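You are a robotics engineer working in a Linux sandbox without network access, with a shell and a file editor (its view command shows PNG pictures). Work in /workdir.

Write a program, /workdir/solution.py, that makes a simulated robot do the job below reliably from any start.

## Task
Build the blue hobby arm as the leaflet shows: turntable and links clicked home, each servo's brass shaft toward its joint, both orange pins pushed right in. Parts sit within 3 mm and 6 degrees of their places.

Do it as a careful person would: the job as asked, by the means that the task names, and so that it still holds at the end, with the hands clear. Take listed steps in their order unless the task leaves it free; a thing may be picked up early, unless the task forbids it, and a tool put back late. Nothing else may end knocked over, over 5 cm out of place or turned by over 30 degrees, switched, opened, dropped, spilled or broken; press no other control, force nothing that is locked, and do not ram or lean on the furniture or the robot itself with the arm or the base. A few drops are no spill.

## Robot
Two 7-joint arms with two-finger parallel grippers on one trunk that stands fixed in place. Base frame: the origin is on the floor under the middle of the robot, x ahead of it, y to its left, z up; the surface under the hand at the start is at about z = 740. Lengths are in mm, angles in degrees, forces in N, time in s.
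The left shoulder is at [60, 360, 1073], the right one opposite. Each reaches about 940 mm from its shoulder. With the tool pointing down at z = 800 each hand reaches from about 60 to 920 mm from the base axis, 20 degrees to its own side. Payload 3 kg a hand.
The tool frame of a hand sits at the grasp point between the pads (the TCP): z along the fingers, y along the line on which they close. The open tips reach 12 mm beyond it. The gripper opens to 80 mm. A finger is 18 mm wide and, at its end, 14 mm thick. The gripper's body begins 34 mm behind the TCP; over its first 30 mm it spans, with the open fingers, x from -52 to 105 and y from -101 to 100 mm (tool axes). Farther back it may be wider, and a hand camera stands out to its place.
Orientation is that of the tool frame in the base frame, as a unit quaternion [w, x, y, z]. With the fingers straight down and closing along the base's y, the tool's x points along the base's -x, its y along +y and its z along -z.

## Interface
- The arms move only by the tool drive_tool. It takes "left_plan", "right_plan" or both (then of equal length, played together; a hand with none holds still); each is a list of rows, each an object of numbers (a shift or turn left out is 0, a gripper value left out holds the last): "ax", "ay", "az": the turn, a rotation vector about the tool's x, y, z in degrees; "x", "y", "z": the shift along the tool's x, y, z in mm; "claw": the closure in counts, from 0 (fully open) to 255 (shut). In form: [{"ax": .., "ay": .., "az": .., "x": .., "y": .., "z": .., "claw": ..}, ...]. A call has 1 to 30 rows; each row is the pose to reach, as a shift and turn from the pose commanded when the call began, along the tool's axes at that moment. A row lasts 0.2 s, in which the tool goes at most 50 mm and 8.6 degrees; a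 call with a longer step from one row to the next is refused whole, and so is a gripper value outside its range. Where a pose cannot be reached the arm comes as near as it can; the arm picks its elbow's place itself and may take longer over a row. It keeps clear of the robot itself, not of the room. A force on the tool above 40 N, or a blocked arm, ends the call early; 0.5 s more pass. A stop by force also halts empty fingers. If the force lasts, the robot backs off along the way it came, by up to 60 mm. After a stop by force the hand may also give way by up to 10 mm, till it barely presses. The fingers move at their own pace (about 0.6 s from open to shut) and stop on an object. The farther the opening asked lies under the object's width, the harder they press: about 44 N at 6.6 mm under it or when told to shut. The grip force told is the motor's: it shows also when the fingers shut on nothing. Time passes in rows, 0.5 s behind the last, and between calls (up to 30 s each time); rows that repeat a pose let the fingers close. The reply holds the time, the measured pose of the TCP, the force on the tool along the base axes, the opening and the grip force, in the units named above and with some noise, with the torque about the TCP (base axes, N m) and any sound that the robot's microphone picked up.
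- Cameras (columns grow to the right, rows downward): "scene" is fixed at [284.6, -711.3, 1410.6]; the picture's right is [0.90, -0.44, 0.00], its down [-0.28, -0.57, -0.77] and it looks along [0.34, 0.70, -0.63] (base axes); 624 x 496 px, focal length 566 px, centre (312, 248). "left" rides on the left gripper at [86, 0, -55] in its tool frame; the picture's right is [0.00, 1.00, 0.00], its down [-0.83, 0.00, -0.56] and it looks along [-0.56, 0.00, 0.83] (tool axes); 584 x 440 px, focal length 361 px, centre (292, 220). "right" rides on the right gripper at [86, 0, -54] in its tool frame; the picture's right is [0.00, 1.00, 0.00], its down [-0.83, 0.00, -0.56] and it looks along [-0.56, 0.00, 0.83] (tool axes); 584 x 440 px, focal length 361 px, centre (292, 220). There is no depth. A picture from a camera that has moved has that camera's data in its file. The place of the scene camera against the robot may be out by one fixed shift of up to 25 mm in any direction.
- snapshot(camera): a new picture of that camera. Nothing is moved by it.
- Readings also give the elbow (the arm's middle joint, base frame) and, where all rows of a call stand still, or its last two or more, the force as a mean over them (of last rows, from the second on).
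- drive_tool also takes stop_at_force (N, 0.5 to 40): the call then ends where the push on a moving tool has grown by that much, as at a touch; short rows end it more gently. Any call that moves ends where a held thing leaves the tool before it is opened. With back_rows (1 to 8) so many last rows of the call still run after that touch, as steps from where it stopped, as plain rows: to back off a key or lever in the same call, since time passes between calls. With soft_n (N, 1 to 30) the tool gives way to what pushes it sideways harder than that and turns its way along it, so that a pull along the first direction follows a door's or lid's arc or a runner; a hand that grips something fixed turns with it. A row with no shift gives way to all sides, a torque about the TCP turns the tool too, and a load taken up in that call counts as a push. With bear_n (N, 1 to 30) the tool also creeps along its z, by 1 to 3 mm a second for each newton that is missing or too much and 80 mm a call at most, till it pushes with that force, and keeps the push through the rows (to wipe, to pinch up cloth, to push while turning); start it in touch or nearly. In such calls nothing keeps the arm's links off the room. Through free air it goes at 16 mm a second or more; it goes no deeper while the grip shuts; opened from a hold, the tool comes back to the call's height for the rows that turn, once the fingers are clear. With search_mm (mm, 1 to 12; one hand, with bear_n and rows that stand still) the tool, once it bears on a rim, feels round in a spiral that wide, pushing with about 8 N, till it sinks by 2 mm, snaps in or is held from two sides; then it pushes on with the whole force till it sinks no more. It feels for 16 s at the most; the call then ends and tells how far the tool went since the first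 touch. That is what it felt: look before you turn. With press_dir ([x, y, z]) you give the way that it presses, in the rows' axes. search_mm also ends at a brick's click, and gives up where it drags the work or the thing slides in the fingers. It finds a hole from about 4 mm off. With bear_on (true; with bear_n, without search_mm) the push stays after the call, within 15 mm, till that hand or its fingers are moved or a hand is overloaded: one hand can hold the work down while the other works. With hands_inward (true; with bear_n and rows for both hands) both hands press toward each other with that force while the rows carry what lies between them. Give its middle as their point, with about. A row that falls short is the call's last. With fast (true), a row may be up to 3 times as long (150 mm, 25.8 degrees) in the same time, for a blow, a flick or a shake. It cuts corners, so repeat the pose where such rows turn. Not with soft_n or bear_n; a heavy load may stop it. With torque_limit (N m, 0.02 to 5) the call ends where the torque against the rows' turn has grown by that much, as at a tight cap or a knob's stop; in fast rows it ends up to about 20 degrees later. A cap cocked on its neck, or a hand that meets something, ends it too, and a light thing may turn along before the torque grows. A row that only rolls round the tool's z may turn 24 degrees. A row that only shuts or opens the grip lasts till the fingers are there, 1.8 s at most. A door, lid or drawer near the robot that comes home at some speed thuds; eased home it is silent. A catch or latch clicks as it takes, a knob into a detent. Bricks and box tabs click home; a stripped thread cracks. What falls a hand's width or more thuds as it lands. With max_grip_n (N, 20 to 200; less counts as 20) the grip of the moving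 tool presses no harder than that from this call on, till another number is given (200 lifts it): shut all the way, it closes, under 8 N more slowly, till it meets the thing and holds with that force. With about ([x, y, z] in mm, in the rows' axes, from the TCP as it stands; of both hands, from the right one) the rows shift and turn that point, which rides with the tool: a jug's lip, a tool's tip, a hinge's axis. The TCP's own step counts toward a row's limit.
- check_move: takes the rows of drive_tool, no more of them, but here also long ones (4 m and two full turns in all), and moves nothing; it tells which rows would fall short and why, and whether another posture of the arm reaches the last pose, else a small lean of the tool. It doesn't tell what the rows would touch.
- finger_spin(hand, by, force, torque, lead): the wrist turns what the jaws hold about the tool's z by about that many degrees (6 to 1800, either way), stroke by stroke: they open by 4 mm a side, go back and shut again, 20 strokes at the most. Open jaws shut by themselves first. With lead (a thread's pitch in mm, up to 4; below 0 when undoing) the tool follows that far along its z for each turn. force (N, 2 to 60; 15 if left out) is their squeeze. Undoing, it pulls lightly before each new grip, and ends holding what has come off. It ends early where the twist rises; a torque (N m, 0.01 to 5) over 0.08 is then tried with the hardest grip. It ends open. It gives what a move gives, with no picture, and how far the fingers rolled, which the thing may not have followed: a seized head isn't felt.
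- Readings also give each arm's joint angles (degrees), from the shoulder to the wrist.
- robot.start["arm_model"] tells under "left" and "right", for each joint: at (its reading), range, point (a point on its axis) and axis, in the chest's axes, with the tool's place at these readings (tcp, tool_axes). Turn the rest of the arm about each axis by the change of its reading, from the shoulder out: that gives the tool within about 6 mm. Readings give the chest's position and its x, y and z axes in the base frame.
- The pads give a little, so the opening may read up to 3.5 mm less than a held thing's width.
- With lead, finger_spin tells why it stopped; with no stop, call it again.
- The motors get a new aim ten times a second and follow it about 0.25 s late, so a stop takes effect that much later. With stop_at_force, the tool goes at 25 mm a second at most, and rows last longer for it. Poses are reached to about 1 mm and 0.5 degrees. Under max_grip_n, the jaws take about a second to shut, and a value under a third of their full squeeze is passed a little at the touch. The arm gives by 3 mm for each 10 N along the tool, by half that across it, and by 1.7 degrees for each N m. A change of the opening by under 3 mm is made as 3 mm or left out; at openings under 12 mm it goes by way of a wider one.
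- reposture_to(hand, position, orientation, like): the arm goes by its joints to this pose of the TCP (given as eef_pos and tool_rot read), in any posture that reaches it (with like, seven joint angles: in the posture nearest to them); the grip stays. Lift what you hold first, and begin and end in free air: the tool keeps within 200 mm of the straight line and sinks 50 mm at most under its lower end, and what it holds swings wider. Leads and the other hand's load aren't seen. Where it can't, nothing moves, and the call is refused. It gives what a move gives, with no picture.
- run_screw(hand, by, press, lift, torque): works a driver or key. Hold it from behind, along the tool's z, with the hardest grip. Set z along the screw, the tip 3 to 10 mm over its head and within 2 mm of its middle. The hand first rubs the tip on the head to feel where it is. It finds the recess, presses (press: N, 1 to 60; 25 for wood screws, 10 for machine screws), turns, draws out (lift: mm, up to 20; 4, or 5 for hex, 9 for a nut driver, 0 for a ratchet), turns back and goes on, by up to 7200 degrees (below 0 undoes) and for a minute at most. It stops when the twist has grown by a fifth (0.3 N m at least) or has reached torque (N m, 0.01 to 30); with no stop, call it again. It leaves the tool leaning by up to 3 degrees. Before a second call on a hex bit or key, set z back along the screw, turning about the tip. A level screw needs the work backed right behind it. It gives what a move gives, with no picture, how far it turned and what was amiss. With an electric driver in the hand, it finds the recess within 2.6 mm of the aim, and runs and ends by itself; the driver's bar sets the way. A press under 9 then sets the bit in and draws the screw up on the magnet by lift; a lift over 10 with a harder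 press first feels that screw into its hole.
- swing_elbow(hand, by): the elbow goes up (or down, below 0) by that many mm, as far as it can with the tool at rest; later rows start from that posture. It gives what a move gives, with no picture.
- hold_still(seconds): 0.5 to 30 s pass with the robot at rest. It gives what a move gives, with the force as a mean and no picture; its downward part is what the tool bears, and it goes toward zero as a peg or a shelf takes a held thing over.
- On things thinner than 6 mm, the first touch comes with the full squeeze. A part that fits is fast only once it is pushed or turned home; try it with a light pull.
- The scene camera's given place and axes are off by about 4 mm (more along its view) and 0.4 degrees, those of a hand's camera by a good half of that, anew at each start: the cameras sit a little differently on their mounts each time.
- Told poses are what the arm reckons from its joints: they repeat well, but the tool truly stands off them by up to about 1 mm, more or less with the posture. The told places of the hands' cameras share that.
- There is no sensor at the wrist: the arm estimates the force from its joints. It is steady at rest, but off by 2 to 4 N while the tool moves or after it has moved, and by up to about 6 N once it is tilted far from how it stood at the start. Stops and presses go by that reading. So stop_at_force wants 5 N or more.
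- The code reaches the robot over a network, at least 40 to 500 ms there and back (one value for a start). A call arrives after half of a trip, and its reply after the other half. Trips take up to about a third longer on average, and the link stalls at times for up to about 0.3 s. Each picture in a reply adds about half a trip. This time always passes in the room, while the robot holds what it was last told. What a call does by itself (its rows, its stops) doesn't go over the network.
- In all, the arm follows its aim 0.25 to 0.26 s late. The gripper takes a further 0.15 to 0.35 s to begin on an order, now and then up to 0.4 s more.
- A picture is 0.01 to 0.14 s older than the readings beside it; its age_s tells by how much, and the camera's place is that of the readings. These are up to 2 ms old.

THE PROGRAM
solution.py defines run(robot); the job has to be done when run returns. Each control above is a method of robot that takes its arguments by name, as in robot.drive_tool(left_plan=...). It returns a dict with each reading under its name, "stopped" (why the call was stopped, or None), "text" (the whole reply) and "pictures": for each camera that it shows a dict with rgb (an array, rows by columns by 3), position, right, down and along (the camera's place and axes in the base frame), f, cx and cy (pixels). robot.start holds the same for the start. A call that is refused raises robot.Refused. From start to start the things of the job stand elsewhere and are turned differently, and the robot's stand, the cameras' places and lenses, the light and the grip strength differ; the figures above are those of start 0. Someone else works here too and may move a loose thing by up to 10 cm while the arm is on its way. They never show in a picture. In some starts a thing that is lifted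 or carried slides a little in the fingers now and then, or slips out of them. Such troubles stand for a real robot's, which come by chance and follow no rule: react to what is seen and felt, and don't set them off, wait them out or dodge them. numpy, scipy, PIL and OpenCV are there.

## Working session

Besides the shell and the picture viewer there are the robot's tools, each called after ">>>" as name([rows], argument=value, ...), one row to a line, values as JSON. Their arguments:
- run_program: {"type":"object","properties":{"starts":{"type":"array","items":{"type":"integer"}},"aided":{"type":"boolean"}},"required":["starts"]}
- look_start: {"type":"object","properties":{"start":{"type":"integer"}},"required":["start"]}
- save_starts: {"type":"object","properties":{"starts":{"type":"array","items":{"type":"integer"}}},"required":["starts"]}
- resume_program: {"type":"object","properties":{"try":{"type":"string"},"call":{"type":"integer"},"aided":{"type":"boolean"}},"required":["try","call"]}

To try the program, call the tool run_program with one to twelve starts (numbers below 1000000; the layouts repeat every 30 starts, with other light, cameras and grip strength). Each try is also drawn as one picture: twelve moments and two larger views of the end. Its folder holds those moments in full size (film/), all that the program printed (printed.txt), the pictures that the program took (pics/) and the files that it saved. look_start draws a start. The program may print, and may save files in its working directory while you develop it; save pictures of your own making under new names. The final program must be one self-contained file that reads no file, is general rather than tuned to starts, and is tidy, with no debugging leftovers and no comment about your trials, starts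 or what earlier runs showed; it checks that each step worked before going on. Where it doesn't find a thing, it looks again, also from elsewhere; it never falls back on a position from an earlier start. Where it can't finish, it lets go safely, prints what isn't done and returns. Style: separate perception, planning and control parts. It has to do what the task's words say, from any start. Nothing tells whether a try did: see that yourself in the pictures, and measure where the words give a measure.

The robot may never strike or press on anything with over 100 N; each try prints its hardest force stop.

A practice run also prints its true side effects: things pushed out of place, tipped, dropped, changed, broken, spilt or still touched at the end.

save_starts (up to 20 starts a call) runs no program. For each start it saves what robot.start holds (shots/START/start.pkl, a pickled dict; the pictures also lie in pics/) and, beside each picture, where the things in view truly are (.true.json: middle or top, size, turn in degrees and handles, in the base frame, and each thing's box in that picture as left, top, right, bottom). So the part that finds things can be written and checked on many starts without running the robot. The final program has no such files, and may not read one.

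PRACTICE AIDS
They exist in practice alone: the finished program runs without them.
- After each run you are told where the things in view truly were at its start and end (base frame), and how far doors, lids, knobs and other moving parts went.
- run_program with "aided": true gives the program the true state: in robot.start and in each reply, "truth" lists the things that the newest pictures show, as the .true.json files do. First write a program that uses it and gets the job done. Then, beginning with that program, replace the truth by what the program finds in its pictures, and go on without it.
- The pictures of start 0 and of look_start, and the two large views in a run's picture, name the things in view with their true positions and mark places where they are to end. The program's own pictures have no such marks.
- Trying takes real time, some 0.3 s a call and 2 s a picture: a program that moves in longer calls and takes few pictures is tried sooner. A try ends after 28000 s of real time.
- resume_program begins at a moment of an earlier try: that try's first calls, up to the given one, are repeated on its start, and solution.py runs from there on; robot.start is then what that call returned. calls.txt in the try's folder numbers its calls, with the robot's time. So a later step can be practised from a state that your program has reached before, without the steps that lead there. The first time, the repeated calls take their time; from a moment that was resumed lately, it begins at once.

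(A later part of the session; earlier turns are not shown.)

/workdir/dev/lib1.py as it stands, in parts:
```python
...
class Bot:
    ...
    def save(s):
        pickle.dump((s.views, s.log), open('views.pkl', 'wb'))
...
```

>>> run_program(starts=[167,168,169,170,171,172,173,174,175,176])

```text
start 167: the program ran to its end; ended at 2182 s after 1057 calls; force stops 0; side effects: none; picture: runs/066_start167/film.png
truly, at the start (base frame, mm): base motor middle [697.0, -94.0, 755.0], turned 18.0 degrees; ring bearing middle [569.0, 149.0, 745.0], turned 58.0 degrees; large servo middle [808.0, 87.0, 760.0], turned 14.0 degrees; small servo middle [604.0, 57.0, 752.0], turned 1.0 degrees; gripper palm middle [853.0, -291.0, 760.0], turned 70.0 degrees; gripper finger middle [515.0, 3.0, 749.0], turned -176.0 degrees; gripper finger middle [756.0, -59.0, 749.0], turned -73.0 degrees; joint pin middle [604.0, -31.0, 748.0], turned -127.0 degrees; joint pin middle [565.0, -94.0, 748.0], turned -63.0 degrees; turntable middle [692.0, 146.0, 766.0], turned 40.0 degrees; upper arm link middle [826.0, -14.0, 761.0], turned 127.0 degrees; forearm link middle [839.0, -155.0, 753.0], turned 2.0 degrees; screw pack middle [655.0, 445.0, 748.0], turned -98.0 degrees; grease tin middle [775.0, 450.0, 748.0], turned -80.0 degrees; finger stand middle [665.0, -255.0, 747.0], turned -90.0 degrees; white spares box right front ear middle [619.0, 553.0, 741.0], turned to -0.0 degrees (shut 90.0, open 0.0)
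truly, at the end (base frame, mm): ring bearing middle [720.0, 16.0, 765.0], turned 83.0 degrees; large servo middle [738.0, 15.0, 796.0], turned -90.0 degrees; small servo middle [732.0, -13.0, 887.0], turned -90.0 degrees; gripper palm middle [704.0, -106.0, 908.0], turned -92.0 degrees; gripper finger middle [725.0, -133.0, 914.0], turned -92.0 degrees; gripper finger middle [681.0, -131.0, 914.0], turned -91.0 degrees; joint pin middle [695.0, 16.0, 806.0], turned -92.0 degrees; joint pin middle [695.0, -13.0, 894.0], turned -88.0 degrees; turntable middle [720.0, 15.0, 796.0], turned -90.0 degrees; upper arm link middle [719.0, -2.0, 843.0], turned -90.0 degrees; forearm link middle [704.0, -60.0, 884.0], turned -90.0 degrees; white spares box right front ear middle [619.0, 553.0, 741.0], turned to -0.0 degrees (shut 90.0, open 0.0); finger stand middle [665.0, -255.0, 747.0], turned -90.0 degrees
truly, parts that move: white spares box right front ear turns from 90 (shut) to 0 (open) degrees: -0 at the start, -0 to -0 on the way, -0 at the end; white spares box right side turns from 90 (shut) to 0 (open) degrees: -0 at the start, -0 to -0 on the way, -0 at the end; white spares box right lid wing turns from 90 (shut) to 0 (open) degrees: 0 at the start, 0 to 0 on the way, 0 at the end; white spares box right back ear turns from 90 (shut) to 0 (open) degrees: 0 at the start, 0 to 0 on the way, 0 at the end
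1057 calls 2297s; lay upper arm; lay gripper finger; 324:the upper arm has slid in the jaws.; lay upper arm; 328:the right arm stopped: stopped (right hand): the held thing left the tool; the commanded pose is now the measured one.; 329:the upper arm slipped out.; handover; 790:the small servo is not where it was.; 1053:The arm is built.

start 168: the program ran to its end; ended at 2031 s after 1065 calls; force stops 1, the hardest at 40 N; side effects: none; picture: runs/066_start168/film.png
truly, at the start (base frame, mm): base motor middle [531.0, -22.0, 755.0], turned -14.0 degrees; ring bearing middle [557.0, 151.0, 745.0], turned -34.0 degrees; large servo middle [711.0, 134.0, 760.0], turned 80.0 degrees; small servo middle [459.0, -116.0, 752.0], turned 38.0 degrees; gripper palm middle [757.0, -343.0, 756.0], turned -44.0 degrees; gripper finger middle [654.0, 19.0, 752.0], turned -141.0 degrees; gripper finger middle [647.0, -95.0, 749.0], turned 133.0 degrees; joint pin middle [452.0, -58.0, 748.0], turned -74.0 degrees; joint pin middle [586.0, -61.0, 748.0], turned -87.0 degrees; turntable middle [674.0, 246.0, 766.0], turned -134.0 degrees; upper arm link middle [724.0, 50.0, 759.0], turned -144.0 degrees; forearm link middle [726.0, -130.0, 754.0], turned -80.0 degrees; finger stand middle [565.0, -255.0, 747.0], turned -90.0 degrees; screw pack middle [555.0, 445.0, 748.0], turned -98.0 degrees; target cup middle [545.0, -410.0, 762.0], turned 90.0 degrees; link stand middle [749.0, -117.0, 753.0], turned -93.0 degrees
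truly, at the end (base frame, mm): ring bearing middle [620.0, 15.0, 765.0], turned -25.0 degrees; large servo middle [638.0, 15.0, 796.0], turned -90.0 degrees; small servo middle [632.0, -13.0, 887.0], turned -91.0 degrees; gripper palm middle [604.0, -106.0, 908.0], turned -89.0 degrees; gripper finger middle [582.0, -132.0, 914.0], turned -89.0 degrees; gripper finger middle [627.0, -132.0, 914.0], turned -89.0 degrees; joint pin middle [595.0, 15.0, 806.0], turned -94.0 degrees; joint pin middle [594.0, -13.0, 894.0], turned -90.0 degrees; turntable middle [620.0, 15.0, 796.0], turned -91.0 degrees; upper arm link middle [619.0, -2.0, 843.0], turned -91.0 degrees; forearm link middle [604.0, -60.0, 884.0], turned -90.0 degrees; finger stand middle [565.0, -255.0, 747.0], turned -90.0 degrees; screw pack middle [555.0, 445.0, 748.0], turned -98.0 degrees
truly, parts that move: white spares box inner wall turns from 90 (shut) to 0 (open) degrees: -0 at the start, -0 to -0 on the way, -0 at the end; white spares box wall top turns from 90 (shut) to 0 (open) degrees: -0 at the start, -0 to -0 on the way, -0 at the end; white spares box right front ear turns from 90 (shut) to 0 (open) degrees: -0 at the start, -0 to -0 on the way, -0 at the end; white spares box right side turns from 90 (shut) to 0 (open) degrees: -0 at the start, -0 to -0 on the way, -0 at the end; white spares box front wall turns from 90 (shut) to 0 (open) degrees: -0 at the start, -0 to -0 on the way, -0 at the end; white spares box right back ear turns from 90 (shut) to 0 (open) degrees: 0 at the start, 0 to 0 on the way, 0 at the end
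1065 calls 2298s; lay upper arm; lay joint pin; lay gripper finger; lay gripper finger; handover; handover; 1061:The arm is built.

start 169: the program ran to its end; ended at 2126 s after 1059 calls; force stops 0; side effects: none; picture: runs/066_start169/film.png
truly, at the start (base frame, mm): base motor middle [509.0, 56.0, 755.0], turned -120.0 degrees; ring bearing middle [410.0, 184.0, 745.0], turned -21.0 degrees; large servo middle [754.0, 279.0, 760.0], turned -70.0 degrees; small servo middle [519.0, 120.0, 752.0], turned -22.0 degrees; gripper palm middle [666.0, -230.0, 756.0], turned -171.0 degrees; gripper finger middle [389.0, -100.0, 749.0], turned -128.0 degrees; gripper finger middle [666.0, 129.0, 750.0], turned 107.0 degrees; joint pin middle [623.0, -60.0, 748.0], turned -110.0 degrees; joint pin middle [556.0, -3.0, 748.0], turned -85.0 degrees; turntable middle [541.0, 246.0, 766.0], turned 52.0 degrees; upper arm link middle [756.0, 147.0, 759.0], turned 29.0 degrees; forearm link middle [734.0, -53.0, 753.0], turned 163.0 degrees; finger stand middle [565.0, -155.0, 747.0], turned -90.0 degrees; screw pack middle [555.0, 545.0, 748.0], turned -98.0 degrees; target cup middle [545.0, -310.0, 762.0], turned 90.0 degrees; link stand middle [735.0, -35.0, 753.0], turned -90.0 degrees
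truly, at the end (base frame, mm): large servo middle [638.0, 115.0, 796.0], turned -91.0 degrees; small servo middle [632.0, 87.0, 887.0], turned -90.0 degrees; gripper palm middle [604.0, -6.0, 908.0], turned -90.0 degrees; gripper finger middle [626.0, -31.0, 914.0], turned -90.0 degrees; gripper finger middle [582.0, -31.0, 914.0], turned -90.0 degrees; joint pin middle [595.0, 87.0, 894.0], turned -89.0 degrees; joint pin middle [595.0, 115.0, 806.0], turned -92.0 degrees; turntable middle [620.0, 115.0, 796.0], turned -91.0 degrees; upper arm link middle [619.0, 98.0, 843.0], turned -90.0 degrees; forearm link middle [604.0, 40.0, 884.0], turned -90.0 degrees; finger stand middle [565.0, -155.0, 747.0], turned -90.0 degrees; screw pack middle [555.0, 545.0, 748.0], turned -98.0 degrees; target cup middle [545.0, -310.0, 762.0], turned 90.0 degrees; link stand middle [735.0, -35.0, 753.0], turned -90.0 degrees
truly, parts that move: white spares box right front ear turns from 90 (shut) to 0 (open) degrees: -0 at the start, -0 to -0 on the way, -0 at the end; white spares box inner wall turns from 90 (shut) to 0 (open) degrees: -0 at the start, -0 to -0 on the way, -0 at the end; white spares box right side turns from 90 (shut) to 0 (open) degrees: -0 at the start, -0 to -0 on the way, -0 at the end; white spares box front wall turns from 90 (shut) to 0 (open) degrees: -0 at the start, -0 to -0 on the way, -0 at the end; white spares box right lid wing turns from 90 (shut) to 0 (open) degrees: 0 at the start, 0 to 0 on the way, 0 at the end
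1059 calls 2247s; lay joint pin; lay small servo; lay gripper finger; handover; handover; 837:the gripper palm slipped out.; handover; 1055:The arm is built.

start 170: the program ran to its end; ended at 1989 s after 1003 calls; force stops 0; side effects: none; picture: runs/066_start170/film.png
truly, at the start (base frame, mm): base motor middle [708.0, -124.0, 755.0], turned 67.0 degrees; ring bearing middle [561.0, 25.0, 745.0], turned -84.0 degrees; large servo middle [741.0, 144.0, 760.0], turned 65.0 degrees; small servo middle [677.0, -57.0, 752.0], turned -79.0 degrees; gripper palm middle [865.0, -306.0, 759.0], turned 162.0 degrees; gripper finger middle [622.0, 73.0, 749.0], turned 103.0 degrees; gripper finger middle [632.0, -68.0, 749.0], turned -73.0 degrees; joint pin middle [570.0, -48.0, 748.0], turned -123.0 degrees; joint pin middle [570.0, -104.0, 748.0], turned -68.0 degrees; turntable middle [624.0, 218.0, 766.0], turned 30.0 degrees; upper arm link middle [870.0, -18.0, 759.0], turned 13.0 degrees; forearm link middle [850.0, -157.0, 753.0], turned 171.0 degrees; target cup middle [645.0, -410.0, 762.0], turned 90.0 degrees; finger stand middle [665.0, -255.0, 747.0], turned -90.0 degrees; target cup middle [645.0, -490.0, 762.0], turned 90.0 degrees; target cup middle [755.0, -410.0, 762.0], turned 90.0 degrees
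truly, at the end (base frame, mm): large servo middle [738.0, 15.0, 796.0], turned -90.0 degrees; small servo middle [732.0, -14.0, 887.0], turned -91.0 degrees; gripper palm middle [703.0, -106.0, 908.0], turned -90.0 degrees; gripper finger middle [725.0, -132.0, 914.0], turned -89.0 degrees; gripper finger middle [681.0, -132.0, 914.0], turned -89.0 degrees; joint pin middle [695.0, 15.0, 806.0], turned -91.0 degrees; joint pin middle [695.0, -12.0, 894.0], turned -91.0 degrees; turntable middle [720.0, 15.0, 796.0], turned -91.0 degrees; upper arm link middle [719.0, -2.0, 843.0], turned -90.0 degrees; forearm link middle [703.0, -60.0, 884.0], turned -90.0 degrees; target cup middle [645.0, -410.0, 762.0], turned 90.0 degrees; finger stand middle [665.0, -255.0, 747.0], turned -90.0 degrees; target cup middle [645.0, -490.0, 762.0], turned 90.0 degrees; target cup middle [755.0, -410.0, 762.0], turned 90.0 degrees; screw pack middle [655.0, 445.0, 748.0], turned -98.0 degrees; target cup middle [755.0, -490.0, 762.0], turned 90.0 degrees
truly, parts that move: white spares box right front ear turns from 90 (shut) to 0 (open) degrees: -0 at the start, -0 to -0 on the way, -0 at the end; white spares box right side turns from 90 (shut) to 0 (open) degrees: -0 at the start, -0 to -0 on the way, -0 at the end; white spares box inner wall turns from 90 (shut) to 0 (open) degrees: -0 at the start, -0 to -0 on the way, -0 at the end; white spares box right back ear turns from 90 (shut) to 0 (open) degrees: 0 at the start, 0 to 0 on the way, 0 at the end; white spares box right lid wing turns from 90 (shut) to 0 (open) degrees: 0 at the start, 0 to 0 on the way, 0 at the end
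1003 calls 2158s; lay small servo; lay gripper finger; 172:the turntable is not where it was.; lay upper arm; handover; 999:The arm is built.

start 171: the program ran to its end; ended at 2336 s after 1094 calls; force stops 0; side effects: none; picture: runs/066_start171/film.png
truly, at the start (base frame, mm): base motor middle [740.0, 157.0, 755.0], turned 173.0 degrees; ring bearing middle [539.0, 171.0, 745.0], turned 104.0 degrees; large servo middle [801.0, 176.0, 760.0], turned 28.0 degrees; small servo middle [578.0, 3.0, 752.0], turned 3.0 degrees; gripper palm middle [674.0, -81.0, 756.0], turned 83.0 degrees; gripper finger middle [871.0, -255.0, 749.0], turned 50.0 degrees; gripper finger middle [555.0, 86.0, 749.0], turned 137.0 degrees; joint pin middle [594.0, -80.0, 748.0], turned -96.0 degrees; joint pin middle [691.0, -23.0, 748.0], turned -63.0 degrees; turntable middle [703.0, 251.0, 766.0], turned -84.0 degrees; upper arm link middle [818.0, 64.0, 767.0], turned -49.0 degrees; forearm link middle [796.0, -30.0, 753.0], turned 153.0 degrees; finger stand middle [615.0, -205.0, 747.0], turned -90.0 degrees; target cup middle [595.0, -360.0, 762.0], turned 90.0 degrees; target cup middle [705.0, -360.0, 762.0], turned 90.0 degrees; link stand middle [785.0, -85.0, 753.0], turned -90.0 degrees
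truly, at the end (base frame, mm): large servo middle [688.0, 65.0, 796.0], turned -90.0 degrees; small servo middle [682.0, 37.0, 887.0], turned -90.0 degrees; gripper palm middle [654.0, -56.0, 908.0], turned -88.0 degrees; gripper finger middle [632.0, -83.0, 914.0], turned -90.0 degrees; gripper finger middle [677.0, -81.0, 914.0], turned -87.0 degrees; joint pin middle [645.0, 65.0, 806.0], turned -91.0 degrees; joint pin middle [644.0, 37.0, 894.0], turned -89.0 degrees; turntable middle [670.0, 65.0, 796.0], turned -90.0 degrees; upper arm link middle [669.0, 48.0, 843.0], turned -90.0 degrees; forearm link middle [654.0, -10.0, 884.0], turned -90.0 degrees; finger stand middle [615.0, -205.0, 747.0], turned -90.0 degrees; target cup middle [595.0, -360.0, 762.0], turned 90.0 degrees; target cup middle [705.0, -360.0, 762.0], turned 90.0 degrees; link stand middle [785.0, -85.0, 753.0], turned -90.0 degrees; screw pack middle [605.0, 495.0, 748.0], turned -98.0 degrees; target cup middle [595.0, -440.0, 762.0], turned 90.0 degrees
truly, parts that move: white spares box inner wall turns from 90 (shut) to 0 (open) degrees: -0 at the start, -0 to -0 on the way, -0 at the end; white spares box right front ear turns from 90 (shut) to 0 (open) degrees: -0 at the start, -0 to -0 on the way, -0 at the end; white spares box right side turns from 90 (shut) to 0 (open) degrees: -0 at the start, -0 to -0 on the way, -0 at the end; white spares box right back ear turns from 90 (shut) to 0 (open) degrees: 0 at the start, 0 to 0 on the way, 0 at the end
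1094 calls 2349s; lay joint pin; lay forearm; lay small servo; lay gripper palm; handover; handover; 1090:The arm is built.

start 172: the program ran to its end; ended at 2017 s after 1038 calls; force stops 0; side effects: none; picture: runs/066_start172/film.png
truly, at the start (base frame, mm): base motor middle [486.0, -78.0, 755.0], turned -107.0 degrees; ring bearing middle [435.0, 40.0, 745.0], turned -1.0 degrees; large servo middle [713.0, 107.0, 760.0], turned -151.0 degrees; small servo middle [638.0, -79.0, 752.0], turned 162.0 degrees; gripper palm middle [661.0, -239.0, 756.0], turned -123.0 degrees; gripper finger middle [803.0, -343.0, 749.0], turned 154.0 degrees; gripper finger middle [346.0, -129.0, 749.0], turned 45.0 degrees; joint pin middle [662.0, -144.0, 748.0], turned -127.0 degrees; joint pin middle [559.0, -176.0, 748.0], turned -119.0 degrees; turntable middle [585.0, 142.0, 766.0], turned -67.0 degrees; upper arm link middle [736.0, 6.0, 759.0], turned 48.0 degrees; forearm link middle [744.0, -110.0, 753.0], turned -89.0 degrees; target cup middle [545.0, -410.0, 762.0], turned 90.0 degrees; finger stand middle [565.0, -255.0, 747.0], turned -90.0 degrees; target cup middle [655.0, -410.0, 762.0], turned 90.0 degrees; target cup middle [545.0, -490.0, 762.0], turned 90.0 degrees
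truly, at the end (base frame, mm): large servo middle [638.0, 14.0, 796.0], turned -90.0 degrees; small servo middle [632.0, -13.0, 887.0], turned -91.0 degrees; gripper palm middle [604.0, -106.0, 908.0], turned -90.0 degrees; gripper finger middle [582.0, -132.0, 914.0], turned -90.0 degrees; gripper finger middle [626.0, -132.0, 914.0], turned -90.0 degrees; joint pin middle [595.0, -13.0, 894.0], turned -90.0 degrees; joint pin middle [595.0, 15.0, 806.0], turned -93.0 degrees; turntable middle [620.0, 15.0, 796.0], turned -90.0 degrees; upper arm link middle [619.0, -2.0, 843.0], turned -90.0 degrees; forearm link middle [604.0, -60.0, 884.0], turned -90.0 degrees; target cup middle [545.0, -410.0, 762.0], turned 90.0 degrees; target cup middle [655.0, -410.0, 762.0], turned 90.0 degrees; finger stand middle [565.0, -255.0, 747.0], turned -90.0 degrees; target cup middle [545.0, -490.0, 762.0], turned 90.0 degrees; target cup middle [655.0, -490.0, 762.0], turned 90.0 degrees
truly, parts that move: white spares box right side turns from 90 (shut) to 0 (open) degrees: -0 at the start, -0 to -0 on the way, -0 at the end; white spares box right back ear turns from 90 (shut) to 0 (open) degrees: 0 at the start, 0 to 0 on the way, 0 at the end; white spares box right lid wing turns from 90 (shut) to 0 (open) degrees: 0 at the start, 0 to 0 on the way, 0 at the end; white spares box inner wall turns from 90 (shut) to 0 (open) degrees: -0 at the start, -0 to -0 on the way, -0 at the end; white spares box right front ear turns from 90 (shut) to 0 (open) degrees: -0 at the start, -0 to -0 on the way, -0 at the end; white spares box wall top turns from 90 (shut) to 0 (open) degrees: -0 at the start, -0 to -0 on the way, -0 at the end; white spares box front wall turns from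 90 (shut) to 0 (open) degrees: -0 at the start, -0 to -0 on the way, -0 at the end
1037 calls 2259s; lay joint pin; lay joint pin; lay small servo; 230:the turntable has turned.; handover; handover; 1034:The arm is built.

start 173: the program ran to its end; ended at 2171 s after 1149 calls; force stops 0; side effects: none; picture: runs/066_start173/film.png
truly, at the start (base frame, mm): base motor middle [655.0, -133.0, 755.0], turned -8.0 degrees; ring bearing middle [584.0, 81.0, 745.0], turned 60.0 degrees; large servo middle [825.0, 34.0, 760.0], turned 88.0 degrees; small servo middle [608.0, -105.0, 752.0], turned 136.0 degrees; gripper palm middle [876.0, -343.0, 756.0], turned 48.0 degrees; gripper finger middle [359.0, -191.0, 749.0], turned 113.0 degrees; gripper finger middle [489.0, -19.0, 749.0], turned 164.0 degrees; joint pin middle [548.0, -104.0, 748.0], turned -76.0 degrees; joint pin middle [652.0, -222.0, 748.0], turned -59.0 degrees; turntable middle [755.0, 133.0, 766.0], turned 13.0 degrees; upper arm link middle [830.0, -42.0, 756.0], turned 48.0 degrees; forearm link middle [752.0, -182.0, 752.0], turned 155.0 degrees; finger stand middle [615.0, -305.0, 747.0], turned -90.0 degrees; target cup middle [595.0, -460.0, 762.0], turned 90.0 degrees; screw pack middle [605.0, 395.0, 748.0], turned -98.0 degrees; target cup middle [705.0, -460.0, 762.0], turned 90.0 degrees
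truly, at the end (base frame, mm): large servo middle [688.0, -35.0, 796.0], turned -90.0 degrees; small servo middle [682.0, -63.0, 887.0], turned -89.0 degrees; gripper palm middle [655.0, -157.0, 908.0], turned -89.0 degrees; gripper finger middle [633.0, -182.0, 914.0], turned -91.0 degrees; gripper finger middle [677.0, -182.0, 914.0], turned -91.0 degrees; joint pin middle [645.0, -35.0, 806.0], turned -93.0 degrees; joint pin middle [645.0, -63.0, 894.0], turned -88.0 degrees; turntable middle [670.0, -35.0, 796.0], turned -90.0 degrees; upper arm link middle [669.0, -52.0, 843.0], turned -90.0 degrees; forearm link middle [655.0, -111.0, 884.0], turned -89.0 degrees; finger stand middle [615.0, -305.0, 747.0], turned -90.0 degrees; target cup middle [595.0, -460.0, 762.0], turned 90.0 degrees; target cup middle [705.0, -460.0, 762.0], turned 90.0 degrees; link stand middle [785.0, -185.0, 753.0], turned -90.0 degrees; grease tin middle [725.0, 400.0, 748.0], turned -80.0 degrees
truly, parts that move: white spares box inner wall turns from 90 (shut) to 0 (open) degrees: -0 at the start, -0 to -0 on the way, -0 at the end; white spares box right side turns from 90 (shut) to 0 (open) degrees: -0 at the start, -0 to -0 on the way, -0 at the end; white spares box right back ear turns from 90 (shut) to 0 (open) degrees: 0 at the start, 0 to 0 on the way, 0 at the end; white spares box back wall turns from 90 (shut) to 0 (open) degrees: -0 at the start, -0 to -0 on the way, -0 at the end; white spares box right lid wing turns from 90 (shut) to 0 (open) degrees: 0 at the start, 0 to 0 on the way, 0 at the end; white spares box wall top turns from 90 (shut) to 0 (open) degrees: -0 at the start, -0 to -0 on the way, -0 at the end; white spares box right front ear turns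 from 90 (shut) to 0 (open) degrees: -0 at the start, -0 to -0 on the way, -0 at the end
1148 calls 2445s; lay small servo; 121:the ring bearing is not where it was.; lay upper arm; handover; 947:the gripper palm does not go in.; 1144:The arm is built.

start 174: the program ran to its end; ended at 1970 s after 994 calls; force stops 0; side effects: none; picture: runs/066_start174/film.png
truly, at the start (base frame, mm): base motor middle [587.0, 127.0, 755.0], turned -85.0 degrees; ring bearing middle [368.0, 103.0, 745.0], turned -21.0 degrees; large servo middle [558.0, 61.0, 760.0], turned -74.0 degrees; small servo middle [428.0, -41.0, 752.0], turned 13.0 degrees; gripper palm middle [824.0, -339.0, 756.0], turned -103.0 degrees; gripper finger middle [483.0, -70.0, 749.0], turned 177.0 degrees; gripper finger middle [515.0, -8.0, 749.0], turned 113.0 degrees; joint pin middle [536.0, -157.0, 748.0], turned -78.0 degrees; joint pin middle [475.0, -183.0, 748.0], turned -76.0 degrees; turntable middle [696.0, 101.0, 766.0], turned -88.0 degrees; upper arm link middle [779.0, -47.0, 756.0], turned 41.0 degrees; forearm link middle [656.0, -230.0, 748.0], turned 101.0 degrees; screw pack middle [555.0, 395.0, 748.0], turned -98.0 degrees; grease tin middle [675.0, 400.0, 748.0], turned -80.0 degrees; finger stand middle [565.0, -305.0, 747.0], turned -90.0 degrees; white spares box right front ear middle [519.0, 503.0, 741.0], turned to -0.0 degrees (shut 90.0, open 0.0)
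truly, at the end (base frame, mm): large servo middle [639.0, -35.0, 796.0], turned -90.0 degrees; small servo middle [632.0, -63.0, 887.0], turned -91.0 degrees; gripper palm middle [605.0, -156.0, 908.0], turned -89.0 degrees; gripper finger middle [627.0, -181.0, 914.0], turned -90.0 degrees; gripper finger middle [583.0, -181.0, 914.0], turned -90.0 degrees; joint pin middle [595.0, -35.0, 806.0], turned -93.0 degrees; joint pin middle [595.0, -63.0, 894.0], turned -89.0 degrees; turntable middle [620.0, -35.0, 796.0], turned -90.0 degrees; upper arm link middle [619.0, -52.0, 843.0], turned -90.0 degrees; forearm link middle [604.0, -110.0, 884.0], turned -90.0 degrees; screw pack middle [555.0, 395.0, 748.0], turned -98.0 degrees; grease tin middle [675.0, 400.0, 748.0], turned -80.0 degrees; white spares box right front ear middle [519.0, 503.0, 741.0], turned to -0.0 degrees (shut 90.0, open 0.0); white spares box right side middle [606.0, 503.0, 741.0], turned to -0.0 degrees (shut 90.0, open 0.0); finger stand middle [565.0, -305.0, 747.0], turned -90.0 degrees; link stand middle [735.0, -185.0, 753.0], turned -90.0 degrees
truly, parts that move: white spares box right front ear turns from 90 (shut) to 0 (open) degrees: -0 at the start, -0 to -0 on the way, -0 at the end; white spares box inner wall turns from 90 (shut) to 0 (open) degrees: -0 at the start, -0 to -0 on the way, -0 at the end; white spares box wall top turns from 90 (shut) to 0 (open) degrees: -0 at the start, -0 to -0 on the way, -0 at the end; white spares box front wall turns from 90 (shut) to 0 (open) degrees: -0 at the start, -0 to -0 on the way, -0 at the end; white spares box right side turns from 90 (shut) to 0 (open) degrees: -0 at the start, -0 to -0 on the way, -0 at the end; white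 spares box right back ear turns from 90 (shut) to 0 (open) degrees: 0 at the start, 0 to 0 on the way, 0 at the end
993 calls 2242s; lay large servo; lay upper arm; handover; 990:The arm is built.

start 175: the program ran to its end; ended at 2321 s after 994 calls; force stops 0; side effects: none; picture: runs/066_start175/film.png
truly, at the start (base frame, mm): base motor middle [447.0, -136.0, 755.0], turned 140.0 degrees; ring bearing middle [483.0, 111.0, 745.0], turned 131.0 degrees; large servo middle [716.0, 46.0, 760.0], turned -57.0 degrees; small servo middle [510.0, 37.0, 752.0], turned -64.0 degrees; gripper palm middle [614.0, -132.0, 756.0], turned 140.0 degrees; gripper finger middle [493.0, -335.0, 749.0], turned -70.0 degrees; gripper finger middle [487.0, -22.0, 749.0], turned 63.0 degrees; joint pin middle [535.0, -113.0, 748.0], turned -103.0 degrees; joint pin middle [535.0, -192.0, 748.0], turned -93.0 degrees; turntable middle [646.0, 182.0, 766.0], turned -61.0 degrees; upper arm link middle [757.0, -50.0, 812.0], turned -87.0 degrees; forearm link middle [749.0, -182.0, 764.0], turned -87.0 degrees; target cup middle [655.0, -410.0, 762.0], turned 90.0 degrees; finger stand middle [565.0, -255.0, 747.0], turned -90.0 degrees; target cup middle [545.0, -410.0, 762.0], turned 90.0 degrees; target cup middle [655.0, -490.0, 762.0], turned 90.0 degrees
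truly, at the end (base frame, mm): large servo middle [638.0, 15.0, 796.0], turned -90.0 degrees; small servo middle [632.0, -13.0, 887.0], turned -90.0 degrees; gripper palm middle [604.0, -106.0, 908.0], turned -90.0 degrees; gripper finger middle [582.0, -132.0, 914.0], turned -90.0 degrees; gripper finger middle [626.0, -132.0, 914.0], turned -90.0 degrees; joint pin middle [595.0, 15.0, 806.0], turned -91.0 degrees; joint pin middle [595.0, -13.0, 894.0], turned -89.0 degrees; turntable middle [620.0, 15.0, 796.0], turned -90.0 degrees; upper arm link middle [619.0, -2.0, 843.0], turned -90.0 degrees; forearm link middle [604.0, -60.0, 884.0], turned -90.0 degrees; target cup middle [655.0, -410.0, 762.0], turned 90.0 degrees; target cup middle [545.0, -410.0, 762.0], turned 90.0 degrees; finger stand middle [565.0, -255.0, 747.0], turned -90.0 degrees; target cup middle [655.0, -490.0, 762.0], turned 90.0 degrees; target cup middle [545.0, -490.0, 762.0], turned 90.0 degrees; link stand middle [748.0, -165.0, 753.0], turned -87.0 degrees
truly, parts that move: white spares box right front ear turns from 90 (shut) to 0 (open) degrees: -0 at the start, -0 to -0 on the way, -0 at the end; white spares box front wall turns from 90 (shut) to 0 (open) degrees: -0 at the start, -0 to -0 on the way, -0 at the end; white spares box inner wall turns from 90 (shut) to 0 (open) degrees: -0 at the start, -0 to -0 on the way, -0 at the end; white spares box right side turns from 90 (shut) to 0 (open) degrees: -0 at the start, -0 to -0 on the way, -0 at the end; white spares box right back ear turns from 90 (shut) to 0 (open) degrees: 0 at the start, 0 to 0 on the way, 0 at the end; white spares box wall top turns from 90 (shut) to 0 (open) degrees: -0 at the start, -0 to -0 on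 the way, -0 at the end; white spares box right lid wing turns from 90 (shut) to 0 (open) degrees: 0 at the start, 0 to 0 on the way, 0 at the end
994 calls 2214s; lay gripper palm; lay gripper finger; 99:the base motor is not where it was.; 535:the forearm has slid in the jaws.; 991:The arm is built.

start 176: the program ran to its end; ended at 2139 s after 1148 calls; force stops 0; side effects: none; picture: runs/066_start176/film.png
truly, at the start (base frame, mm): base motor middle [772.0, 183.0, 755.0], turned -163.0 degrees; ring bearing middle [511.0, 154.0, 745.0], turned 169.0 degrees; large servo middle [669.0, 110.0, 760.0], turned 5.0 degrees; small servo middle [422.0, 12.0, 752.0], turned 146.0 degrees; gripper palm middle [646.0, -97.0, 756.0], turned 8.0 degrees; gripper finger middle [611.0, -331.0, 749.0], turned 32.0 degrees; gripper finger middle [466.0, -154.0, 749.0], turned -87.0 degrees; joint pin middle [495.0, -24.0, 748.0], turned -124.0 degrees; joint pin middle [563.0, -109.0, 748.0], turned -91.0 degrees; turntable middle [617.0, 199.0, 766.0], turned 89.0 degrees; upper arm link middle [720.0, -8.0, 772.0], turned -33.0 degrees; forearm link middle [727.0, -189.0, 753.0], turned -6.0 degrees; screw pack middle [555.0, 445.0, 748.0], turned -98.0 degrees; finger stand middle [565.0, -255.0, 747.0], turned -90.0 degrees; grease tin middle [675.0, 450.0, 748.0], turned -80.0 degrees; target cup middle [545.0, -410.0, 762.0], turned 90.0 degrees
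truly, at the end (base frame, mm): large servo middle [638.0, 15.0, 796.0], turned -90.0 degrees; small servo middle [632.0, -13.0, 887.0], turned -89.0 degrees; gripper palm middle [604.0, -106.0, 908.0], turned -89.0 degrees; gripper finger middle [582.0, -131.0, 914.0], turned -90.0 degrees; gripper finger middle [626.0, -131.0, 914.0], turned -90.0 degrees; joint pin middle [595.0, 15.0, 806.0], turned -91.0 degrees; joint pin middle [595.0, -13.0, 894.0], turned 75.0 degrees; turntable middle [620.0, 15.0, 796.0], turned -90.0 degrees; upper arm link middle [619.0, -2.0, 843.0], turned -90.0 degrees; forearm link middle [604.0, -60.0, 884.0], turned -90.0 degrees; screw pack middle [555.0, 445.0, 748.0], turned -98.0 degrees; finger stand middle [565.0, -255.0, 747.0], turned -90.0 degrees; grease tin middle [675.0, 450.0, 748.0], turned -80.0 degrees; target cup middle [545.0, -410.0, 762.0], turned 90.0 degrees; white spares box right front ear middle [519.0, 553.0, 741.0], turned to -0.0 degrees (shut 90.0, open 0.0)
truly, parts that move: white spares box inner wall turns from 90 (shut) to 0 (open) degrees: -0 at the start, -0 to -0 on the way, -0 at the end; white spares box wall top turns from 90 (shut) to 0 (open) degrees: -0 at the start, -0 to -0 on the way, -0 at the end; white spares box right front ear turns from 90 (shut) to 0 (open) degrees: -0 at the start, -0 to -0 on the way, -0 at the end; white spares box right side turns from 90 (shut) to 0 (open) degrees: -0 at the start, -0 to -0 on the way, -0 at the end; white spares box right back ear turns from 90 (shut) to 0 (open) degrees: 0 at the start, 0 to 0 on the way, 0 at the end; white spares box front wall turns from 90 (shut) to 0 (open) degrees: -0 at the start, -0 to -0 on the way, -0 at the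 end; white spares box right lid wing turns from 90 (shut) to 0 (open) degrees: 0 at the start, 0 to 0 on the way, 0 at the end
1148 calls 2373s; lay upper arm; lay gripper palm; 196:the turntable slipped out.; handover; 556:the forearm has slid in the jaws.; 613:thud; 624:the forearm is not in its seat.; 628:the forearm is not where it was.; handover; 772:the joint pin is not where it was.; 1145:The arm is built.
```

```bash
cd /workdir; grep -n -i "stopped\|40 N\|force on" runs/066_start168/log.txt | grep -v TOUCH | cut -c1-260 | head; echo; grep -B3 "turntable has turned" runs/066_start172/log.txt | cut -c1-200;  grep "FIT turntable" runs/066_start172/log.txt; echo; awk -F'[][ ]' '$2>=540 && $2<=630' runs/066_start176/log.txt | grep -v "drive [lr] {} .*w 1[0-9]\.[0-9] $" | cut -c1-200
```

```text
206:[301 1286s]     drive r {} [612.3, 17.3, 834.3] F [0.8, -0.1, 0.7] w 9.9 heard: snap|stops so far: 1, the hardest at 40 N|stopped in row 3 (right hand): the force on the tool passed its limit at 40 N (the readings are from after the stop); 
208:[302 1287s]     drive r {} [612.2, 16.1, 834.4] F [1.6, -2.2, 3.3] w 0.3 stops so far: 1, the hardest at 40 N
209:[303 1287s]     drive r {} [609.9, 16.1, 864.5] F [-0.2, 0.0, -2.8] w 0.0 stops so far: 1, the hardest at 40 N
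210:[304 1288s]     repos r {} [592.3, -379.4, 1063.1] F [2.7, -0.3, -1.8] w 0.0 stops so far: 1, the hardest at 40 N
211:[305 1288s]     repos r {} [330.6, -579.7, 1129.2] F [1.2, 0.1, -0.7] w 0.0 stops so far: 1, the hardest at 40 N
212:[306 1290s]     repos l {} [599.1, 391.7, 1071.9] F [1.4, -0.4, -0.8] w 39.8 stops so far: 1, the hardest at 40 N
213:[307 1290s]     repos l {} [623.3, -1.1, 846.0] F [0.6, -0.4, 0.0] w 39.8 stops so far: 1, the hardest at 40 N
214:[309 1295s]     repos l {} [623.4, -0.9, 914.5] F [1.3, -0.4, -0.7] w 39.8 stops so far: 1, the hardest at 40 N
215:[310 1296s]     repos l {} [595.1, -30.1, 981.9] F [0.0, 0.9, -1.1] w 39.8 stops so far: 1, the hardest at 40 N
216:[311 1296s]     repos l {} [595.2, -30.1, 832.0] F [-0.7, -1.0, 0.0] w 39.8 stops so far: 1, the hardest at 40 N

[230 1068s] anchor base sup 0.80 [0.84, 0.78] like 0.87 n 653 wob [0.1, 0.5] [0.0, -0.0, 0.0, 0.0, 0.0, 0.0]
[230 1072s] misplacement out/aside/angle [1.59 0.48 1.66]
[230 1072s] misplacement out/aside/angle [1.59 0.48 1.66]
[230 1072s] PRINT Trying again: the turntable has turned.
[197 1022s] FIT turntable left grip [  0. -16.  39.] w26 tilt 0 open 40 cost 0.2+0.2 at [604.2  15.3 808.6]
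[242 1095s] FIT turntable left grip [  0. -16.  39.] w26 tilt 0 open 40 cost 0.2+0.2 at [604.2  15.3 808.6]

[543 1496s] in_jaws sup 0.79 [0.89, 0.75, 0.76] like 1.00 n 906 wob [0.5, 0.5, 0.2] [-1.4, -0.1, 0.5, 0.3, -0.3, -0.2]
[544 1497s]     drive l {} [410.2, 30.8, 927.8] F [-2.9, -0.3, 1.3] w 30.0 
[545 1498s]     drive l {'stop_at_force': 7} [381.0, 18.7, 914.3] F [-2.7, 1.0, 2.1] w 30.0 
[547 1499s]     drive r {} [420.1, -19.4, 865.1] F [-2.3, -1.1, 2.1] w 28.1 
[548 1500s]     drive r {'stop_at_force': 12} [428.0, -68.4, 887.7] F [-1.8, -0.8, -0.1] w 28.1 
[548 1500s] CHECKPOINT
[548 1501s] FIT forearm left grip [96.  0. 32.] w17 tilt 0 open 31 cost 2.2+0.2 at [ 605.2 -108.   897.5]
[556 1523s] anchor upper arm sup 0.67 [0.67] like 0.96 n 199 wob [0.9] [0.0, 0.5, 0.1, -0.2, 0.1, -0.2]
[556 1523s] in_jaws sup 0.67 [0.78, 0.57] like 0.87 n 419 wob [0.0, 0.0] [0.6, 0.5, -0.0, 0.8, -3.3, 0.0]
[556 1524s] PRINT Trying again: the forearm has slid in the jaws.
[556 1524s] CHECKPOINT
[556 1524s] FIT forearm left grip [97. -1. 32.] w17 tilt 3 open 31 cost 2.3+0.2 at [ 604.4 -107.9  897.9]
[563 1540s] anchor upper arm sup 0.67 [0.67] like 0.96 n 194 wob [0.6] [0.0, 0.3, 0.1, 0.0, 0.1, -0.1]
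[563 1541s] in_jaws sup 0.67 [0.79, 0.58] like 0.85 n 417 wob [0.0, 0.0] [0.2, 0.0, -0.1, 0.3, -0.1, -0.0]
[563 1541s] misplacement out/aside/angle [58.86  0.84  0.57]
[563 1541s] goal [ 604.5 -108.3  897.3]
[564 1548s]     drive r {} [310.8, -4.5, 1039.9] F [-0.2, -1.6, 1.4] w 0.0 
[564 1577s] poke right None
[565 1594s]     drive r {} [310.8, -4.5, 1039.9] F [0.1, -1.6, 1.6] w 0.0 
[565 1652s] poke right None
[612 1686s] CREEP -0.3/0.6 [-1.5, -0.9, 3.2] 
[613 1686s]     drive l {} [604.8, -108.7, 897.0] F [-0.2, -0.1, 0.3] w 31.4 heard: thud
[614 1687s]     drive l {'stop_at_force': 12} [604.8, -110.9, 950.3] F [-0.7, 0.0, -2.5] w 31.4 
[620 1698s] anchor upper arm sup 0.74 [0.74, 0.74] like 0.92 n 1028 wob [0.4, 0.6] [-0.2, -0.6, -0.2, 0.1, -0.4, 0.1]
[620 1699s] NOT SEEN IN SEAT
[624 1704s] anchor upper arm sup 0.70 [0.71, 0.7] like 1.00 n 739 wob [0.2, 0.4] [0.1, 0.1, 0.1, -0.0, -0.1, 0.1]
[624 1705s] NOT SEEN IN SEAT
[624 1705s] PRINT Trying again: the forearm is not in its seat.
[624 1705s] CHECKPOINT
[628 1711s] review forearm None [0.0, 0.0, -0.0, 0.0, 0.0, 0.0]
[628 1712s] PRINT Trying again: the forearm is not where it was.
[628 1712s] CHECKPOINT
```

```bash
cd /workdir; sed -n 180,207p runs/066_start168/log.txt | cut -c1-130; awk -F'[][ ]' '$2>=566 && $2<=614' runs/066_start176/log.txt | cut -c1-110 | tail -32; python3 -c "
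from PIL import Image
a=Image.open('runs/066_start176/o563_jaws.jpg'); b=Image.open('runs/066_start176/o620_measure.jpg')
c=Image.new('RGB',(max(a.width,b.width),a.height+b.height)); c.paste(a,(0,0)); c.paste(b,(0,a.height)); c.resize((c.width*3//4,c.height*3//4)).save('m.png')"
```

```text
[266 1255s]     drive l {} [604.3, 14.9, 809.7] F [-1.3, 0.2, 5.9] w 25.7 
[266 1255s] CREEP 1.0/0.4 [-2.6, -0.5, 7.2] 
[267 1256s]     drive l {} [604.2, 15.0, 809.8] F [0.7, -0.9, -0.8] w 39.8 
[268 1257s]     drive l {'stop_at_force': 12} [604.3, 15.1, 862.0] F [0.9, -0.4, -2.1] w 39.8 
[278 1273s] anchor base sup 0.81 [0.92, 0.77] like 0.76 n 520 wob [0.1, 0.2] [-0.0, -0.0, -0.0, 0.0, 0.0, -0.0]
[278 1275s] misplacement out/aside/angle [1.6  0.29 0.48]
[278 1276s] misplacement out/aside/angle [1.6  0.29 0.48]
[278 1276s] PRESS turntable
[282 1280s]     drive r {} [330.3, -579.8, 1129.3] F [1.0, -0.8, -0.9] w 0.0 
[284 1281s] poke right (0, array([609.6,  15.1, 835.3]))
[285 1281s] anchor base sup 0.83 [0.83] like 0.97 n 183 wob [0.4] [0.0, -0.0, 0.0, -0.0, -0.0, -0.0]
[286 1282s]     drive r {} [611.0, 15.2, 849.2] F [2.9, -1.1, 0.4] w 0.0 
[287 1282s]     drive r {} [610.1, 15.9, 844.2] F [1.2, 0.8, 0.8] w 0.0 
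[288 1282s]     drive r {} [609.8, 16.1, 838.3] F [1.1, -0.6, 0.0] w 0.0 
[289 1283s]     drive r {} [610.6, 15.8, 837.4] F [0.7, 0.5, -0.1] w 0.0 
[290 1283s]     drive r {} [610.5, 15.8, 836.3] F [0.3, -0.5, -0.7] w 0.0 
[291 1283s]     drive r {} [610.5, 15.9, 835.8] F [0.5, 0.6, 0.1] w 0.0 
[292 1284s]     drive r {} [610.6, 16.0, 835.6] F [-0.6, -0.1, 2.9] w 0.0 
[293 1284s]     drive r {} [610.7, 16.1, 835.5] F [-1.4, -0.7, 4.8] w 0.0 
[294 1284s]     drive r {} [610.7, 16.2, 835.4] F [-2.2, -1.3, 6.8] w 0.0 
[295 1284s]     drive r {} [610.8, 16.2, 835.4] F [-3.1, -1.9, 8.8] w 0.0 
[296 1285s]     drive r {} [610.8, 16.2, 835.3] F [-3.0, -3.1, 11.7] w 0.0 
[297 1285s]     drive r {} [610.7, 16.2, 835.3] F [-2.1, -3.6, 13.3] w 0.0 
[298 1285s]     drive r {} [610.7, 16.3, 835.2] F [-2.7, -4.1, 15.1] w 0.0 
[299 1286s]     drive r {} [611.0, 16.4, 835.2] F [-2.6, -4.5, 16.4] w 0.0 
[300 1286s]     drive r {} [611.2, 16.4, 835.0] F [-2.5, -3.7, 18.0] w 0.0 
[301 1286s]     drive r {} [612.3, 17.3, 834.3] F [0.8, -0.1, 0.7] w 9.9 heard: snap|stops so far: 1, the hardest at 40 N|stopped 
[301 1286s] CREEP 6.4/2.6 [-0.3, 0.5, 0.7] snap
[584 1668s]     drive l {} [604.8, -110.0, 930.0] F [0.7, -1.6, 4.4] w 16.6 
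[585 1669s]     drive l {} [604.2, -107.9, 925.7] F [-1.7, -0.2, -1.0] w 16.6 
[586 1669s]     drive l {} [604.3, -108.9, 925.4] F [-3.0, -0.5, -0.7] w 16.6 
[587 1670s]     drive l {} [604.4, -109.0, 923.7] F [-3.4, -0.1, 0.6] w 16.6 
[588 1671s]     drive l {} [604.3, -108.8, 923.1] F [-2.7, -0.5, 0.3] w 16.6 
[589 1671s]     drive l {} [604.5, -109.1, 922.1] F [-3.7, 0.2, 0.7] w 16.6 
[590 1672s]     drive l {} [604.3, -108.9, 920.8] F [-2.2, 0.1, 0.7] w 16.6 
[591 1673s]     drive l {} [604.6, -108.2, 919.6] F [-3.0, -1.1, 0.1] w 16.6 
[592 1673s]     drive l {} [604.6, -108.5, 918.1] F [-3.0, -0.3, 1.0] w 16.6 
[593 1674s]     drive l {} [605.0, -108.6, 917.2] F [-4.1, -0.1, 1.3] w 16.6 
[594 1674s]     drive l {} [604.7, -108.6, 916.3] F [-2.9, 0.2, 0.7] w 16.6 
[595 1675s]     drive l {} [604.5, -108.5, 913.7] F [-2.1, 0.8, -0.6] w 16.6 
[596 1676s]     drive l {} [605.0, -108.9, 912.9] F [-3.3, 2.2, 0.6] w 16.6 
[597 1676s]     drive l {} [604.5, -108.7, 912.1] F [-2.1, 1.6, 0.6] w 16.6 
[598 1677s]     drive l {} [604.5, -108.8, 911.0] F [-1.9, 1.2, 0.4] w 16.6 
[599 1678s]     drive l {} [604.7, -108.1, 909.9] F [-2.2, -0.1, -0.4] w 16.6 
[600 1678s]     drive l {} [605.0, -108.4, 908.7] F [-4.3, 0.2, 0.5] w 16.6 
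[601 1679s]     drive l {} [604.6, -108.2, 907.5] F [-2.4, 0.0, 0.4] w 16.6 
[602 1679s]     drive l {} [604.9, -108.4, 906.6] F [-3.6, 0.6, 0.8] w 16.6 
[603 1680s]     drive l {} [604.9, -108.7, 904.7] F [-3.1, 0.6, 1.4] w 16.6 
[604 1681s]     drive l {} [604.8, -108.6, 903.9] F [-1.9, 0.6, 1.2] w 16.6 
[605 1681s]     drive l {} [604.6, -109.0, 902.5] F [-2.1, -0.4, 1.1] w 16.6 
[606 1682s]     drive l {} [604.7, -107.7, 901.2] F [-2.4, -0.9, 0.3] w 16.6 
[607 1683s]     drive l {} [604.7, -107.9, 900.4] F [-2.6, -0.1, 1.4] w 16.6 
[608 1683s]     drive l {} [604.6, -108.3, 899.8] F [-1.5, -0.5, 3.3] w 16.6 
[609 1684s]     drive l {} [604.3, -108.4, 899.4] F [-1.4, 0.1, 2.9] w 16.6 
[610 1685s]     drive l {} [604.6, -108.5, 898.7] F [-2.5, 0.6, 3.4] w 16.6 
[611 1685s]     drive l {} [604.4, -108.5, 898.5] F [-1.4, -0.6, 3.6] w 16.6 
[612 1686s]     drive l {} [604.9, -108.8, 897.0] F [-2.1, -0.1, 3.9] w 16.6 
[612 1686s] CREEP -0.3/0.6 [-1.5, -0.9, 3.2] 
[613 1686s]     drive l {} [604.8, -108.7, 897.0] F [-0.2, -0.1, 0.3] w 31.4 heard: thud
[614 1687s]     drive l {'stop_at_force': 12} [604.8, -110.9, 950.3] F [-0.7, 0.0, -2.5] w 31.4 
```

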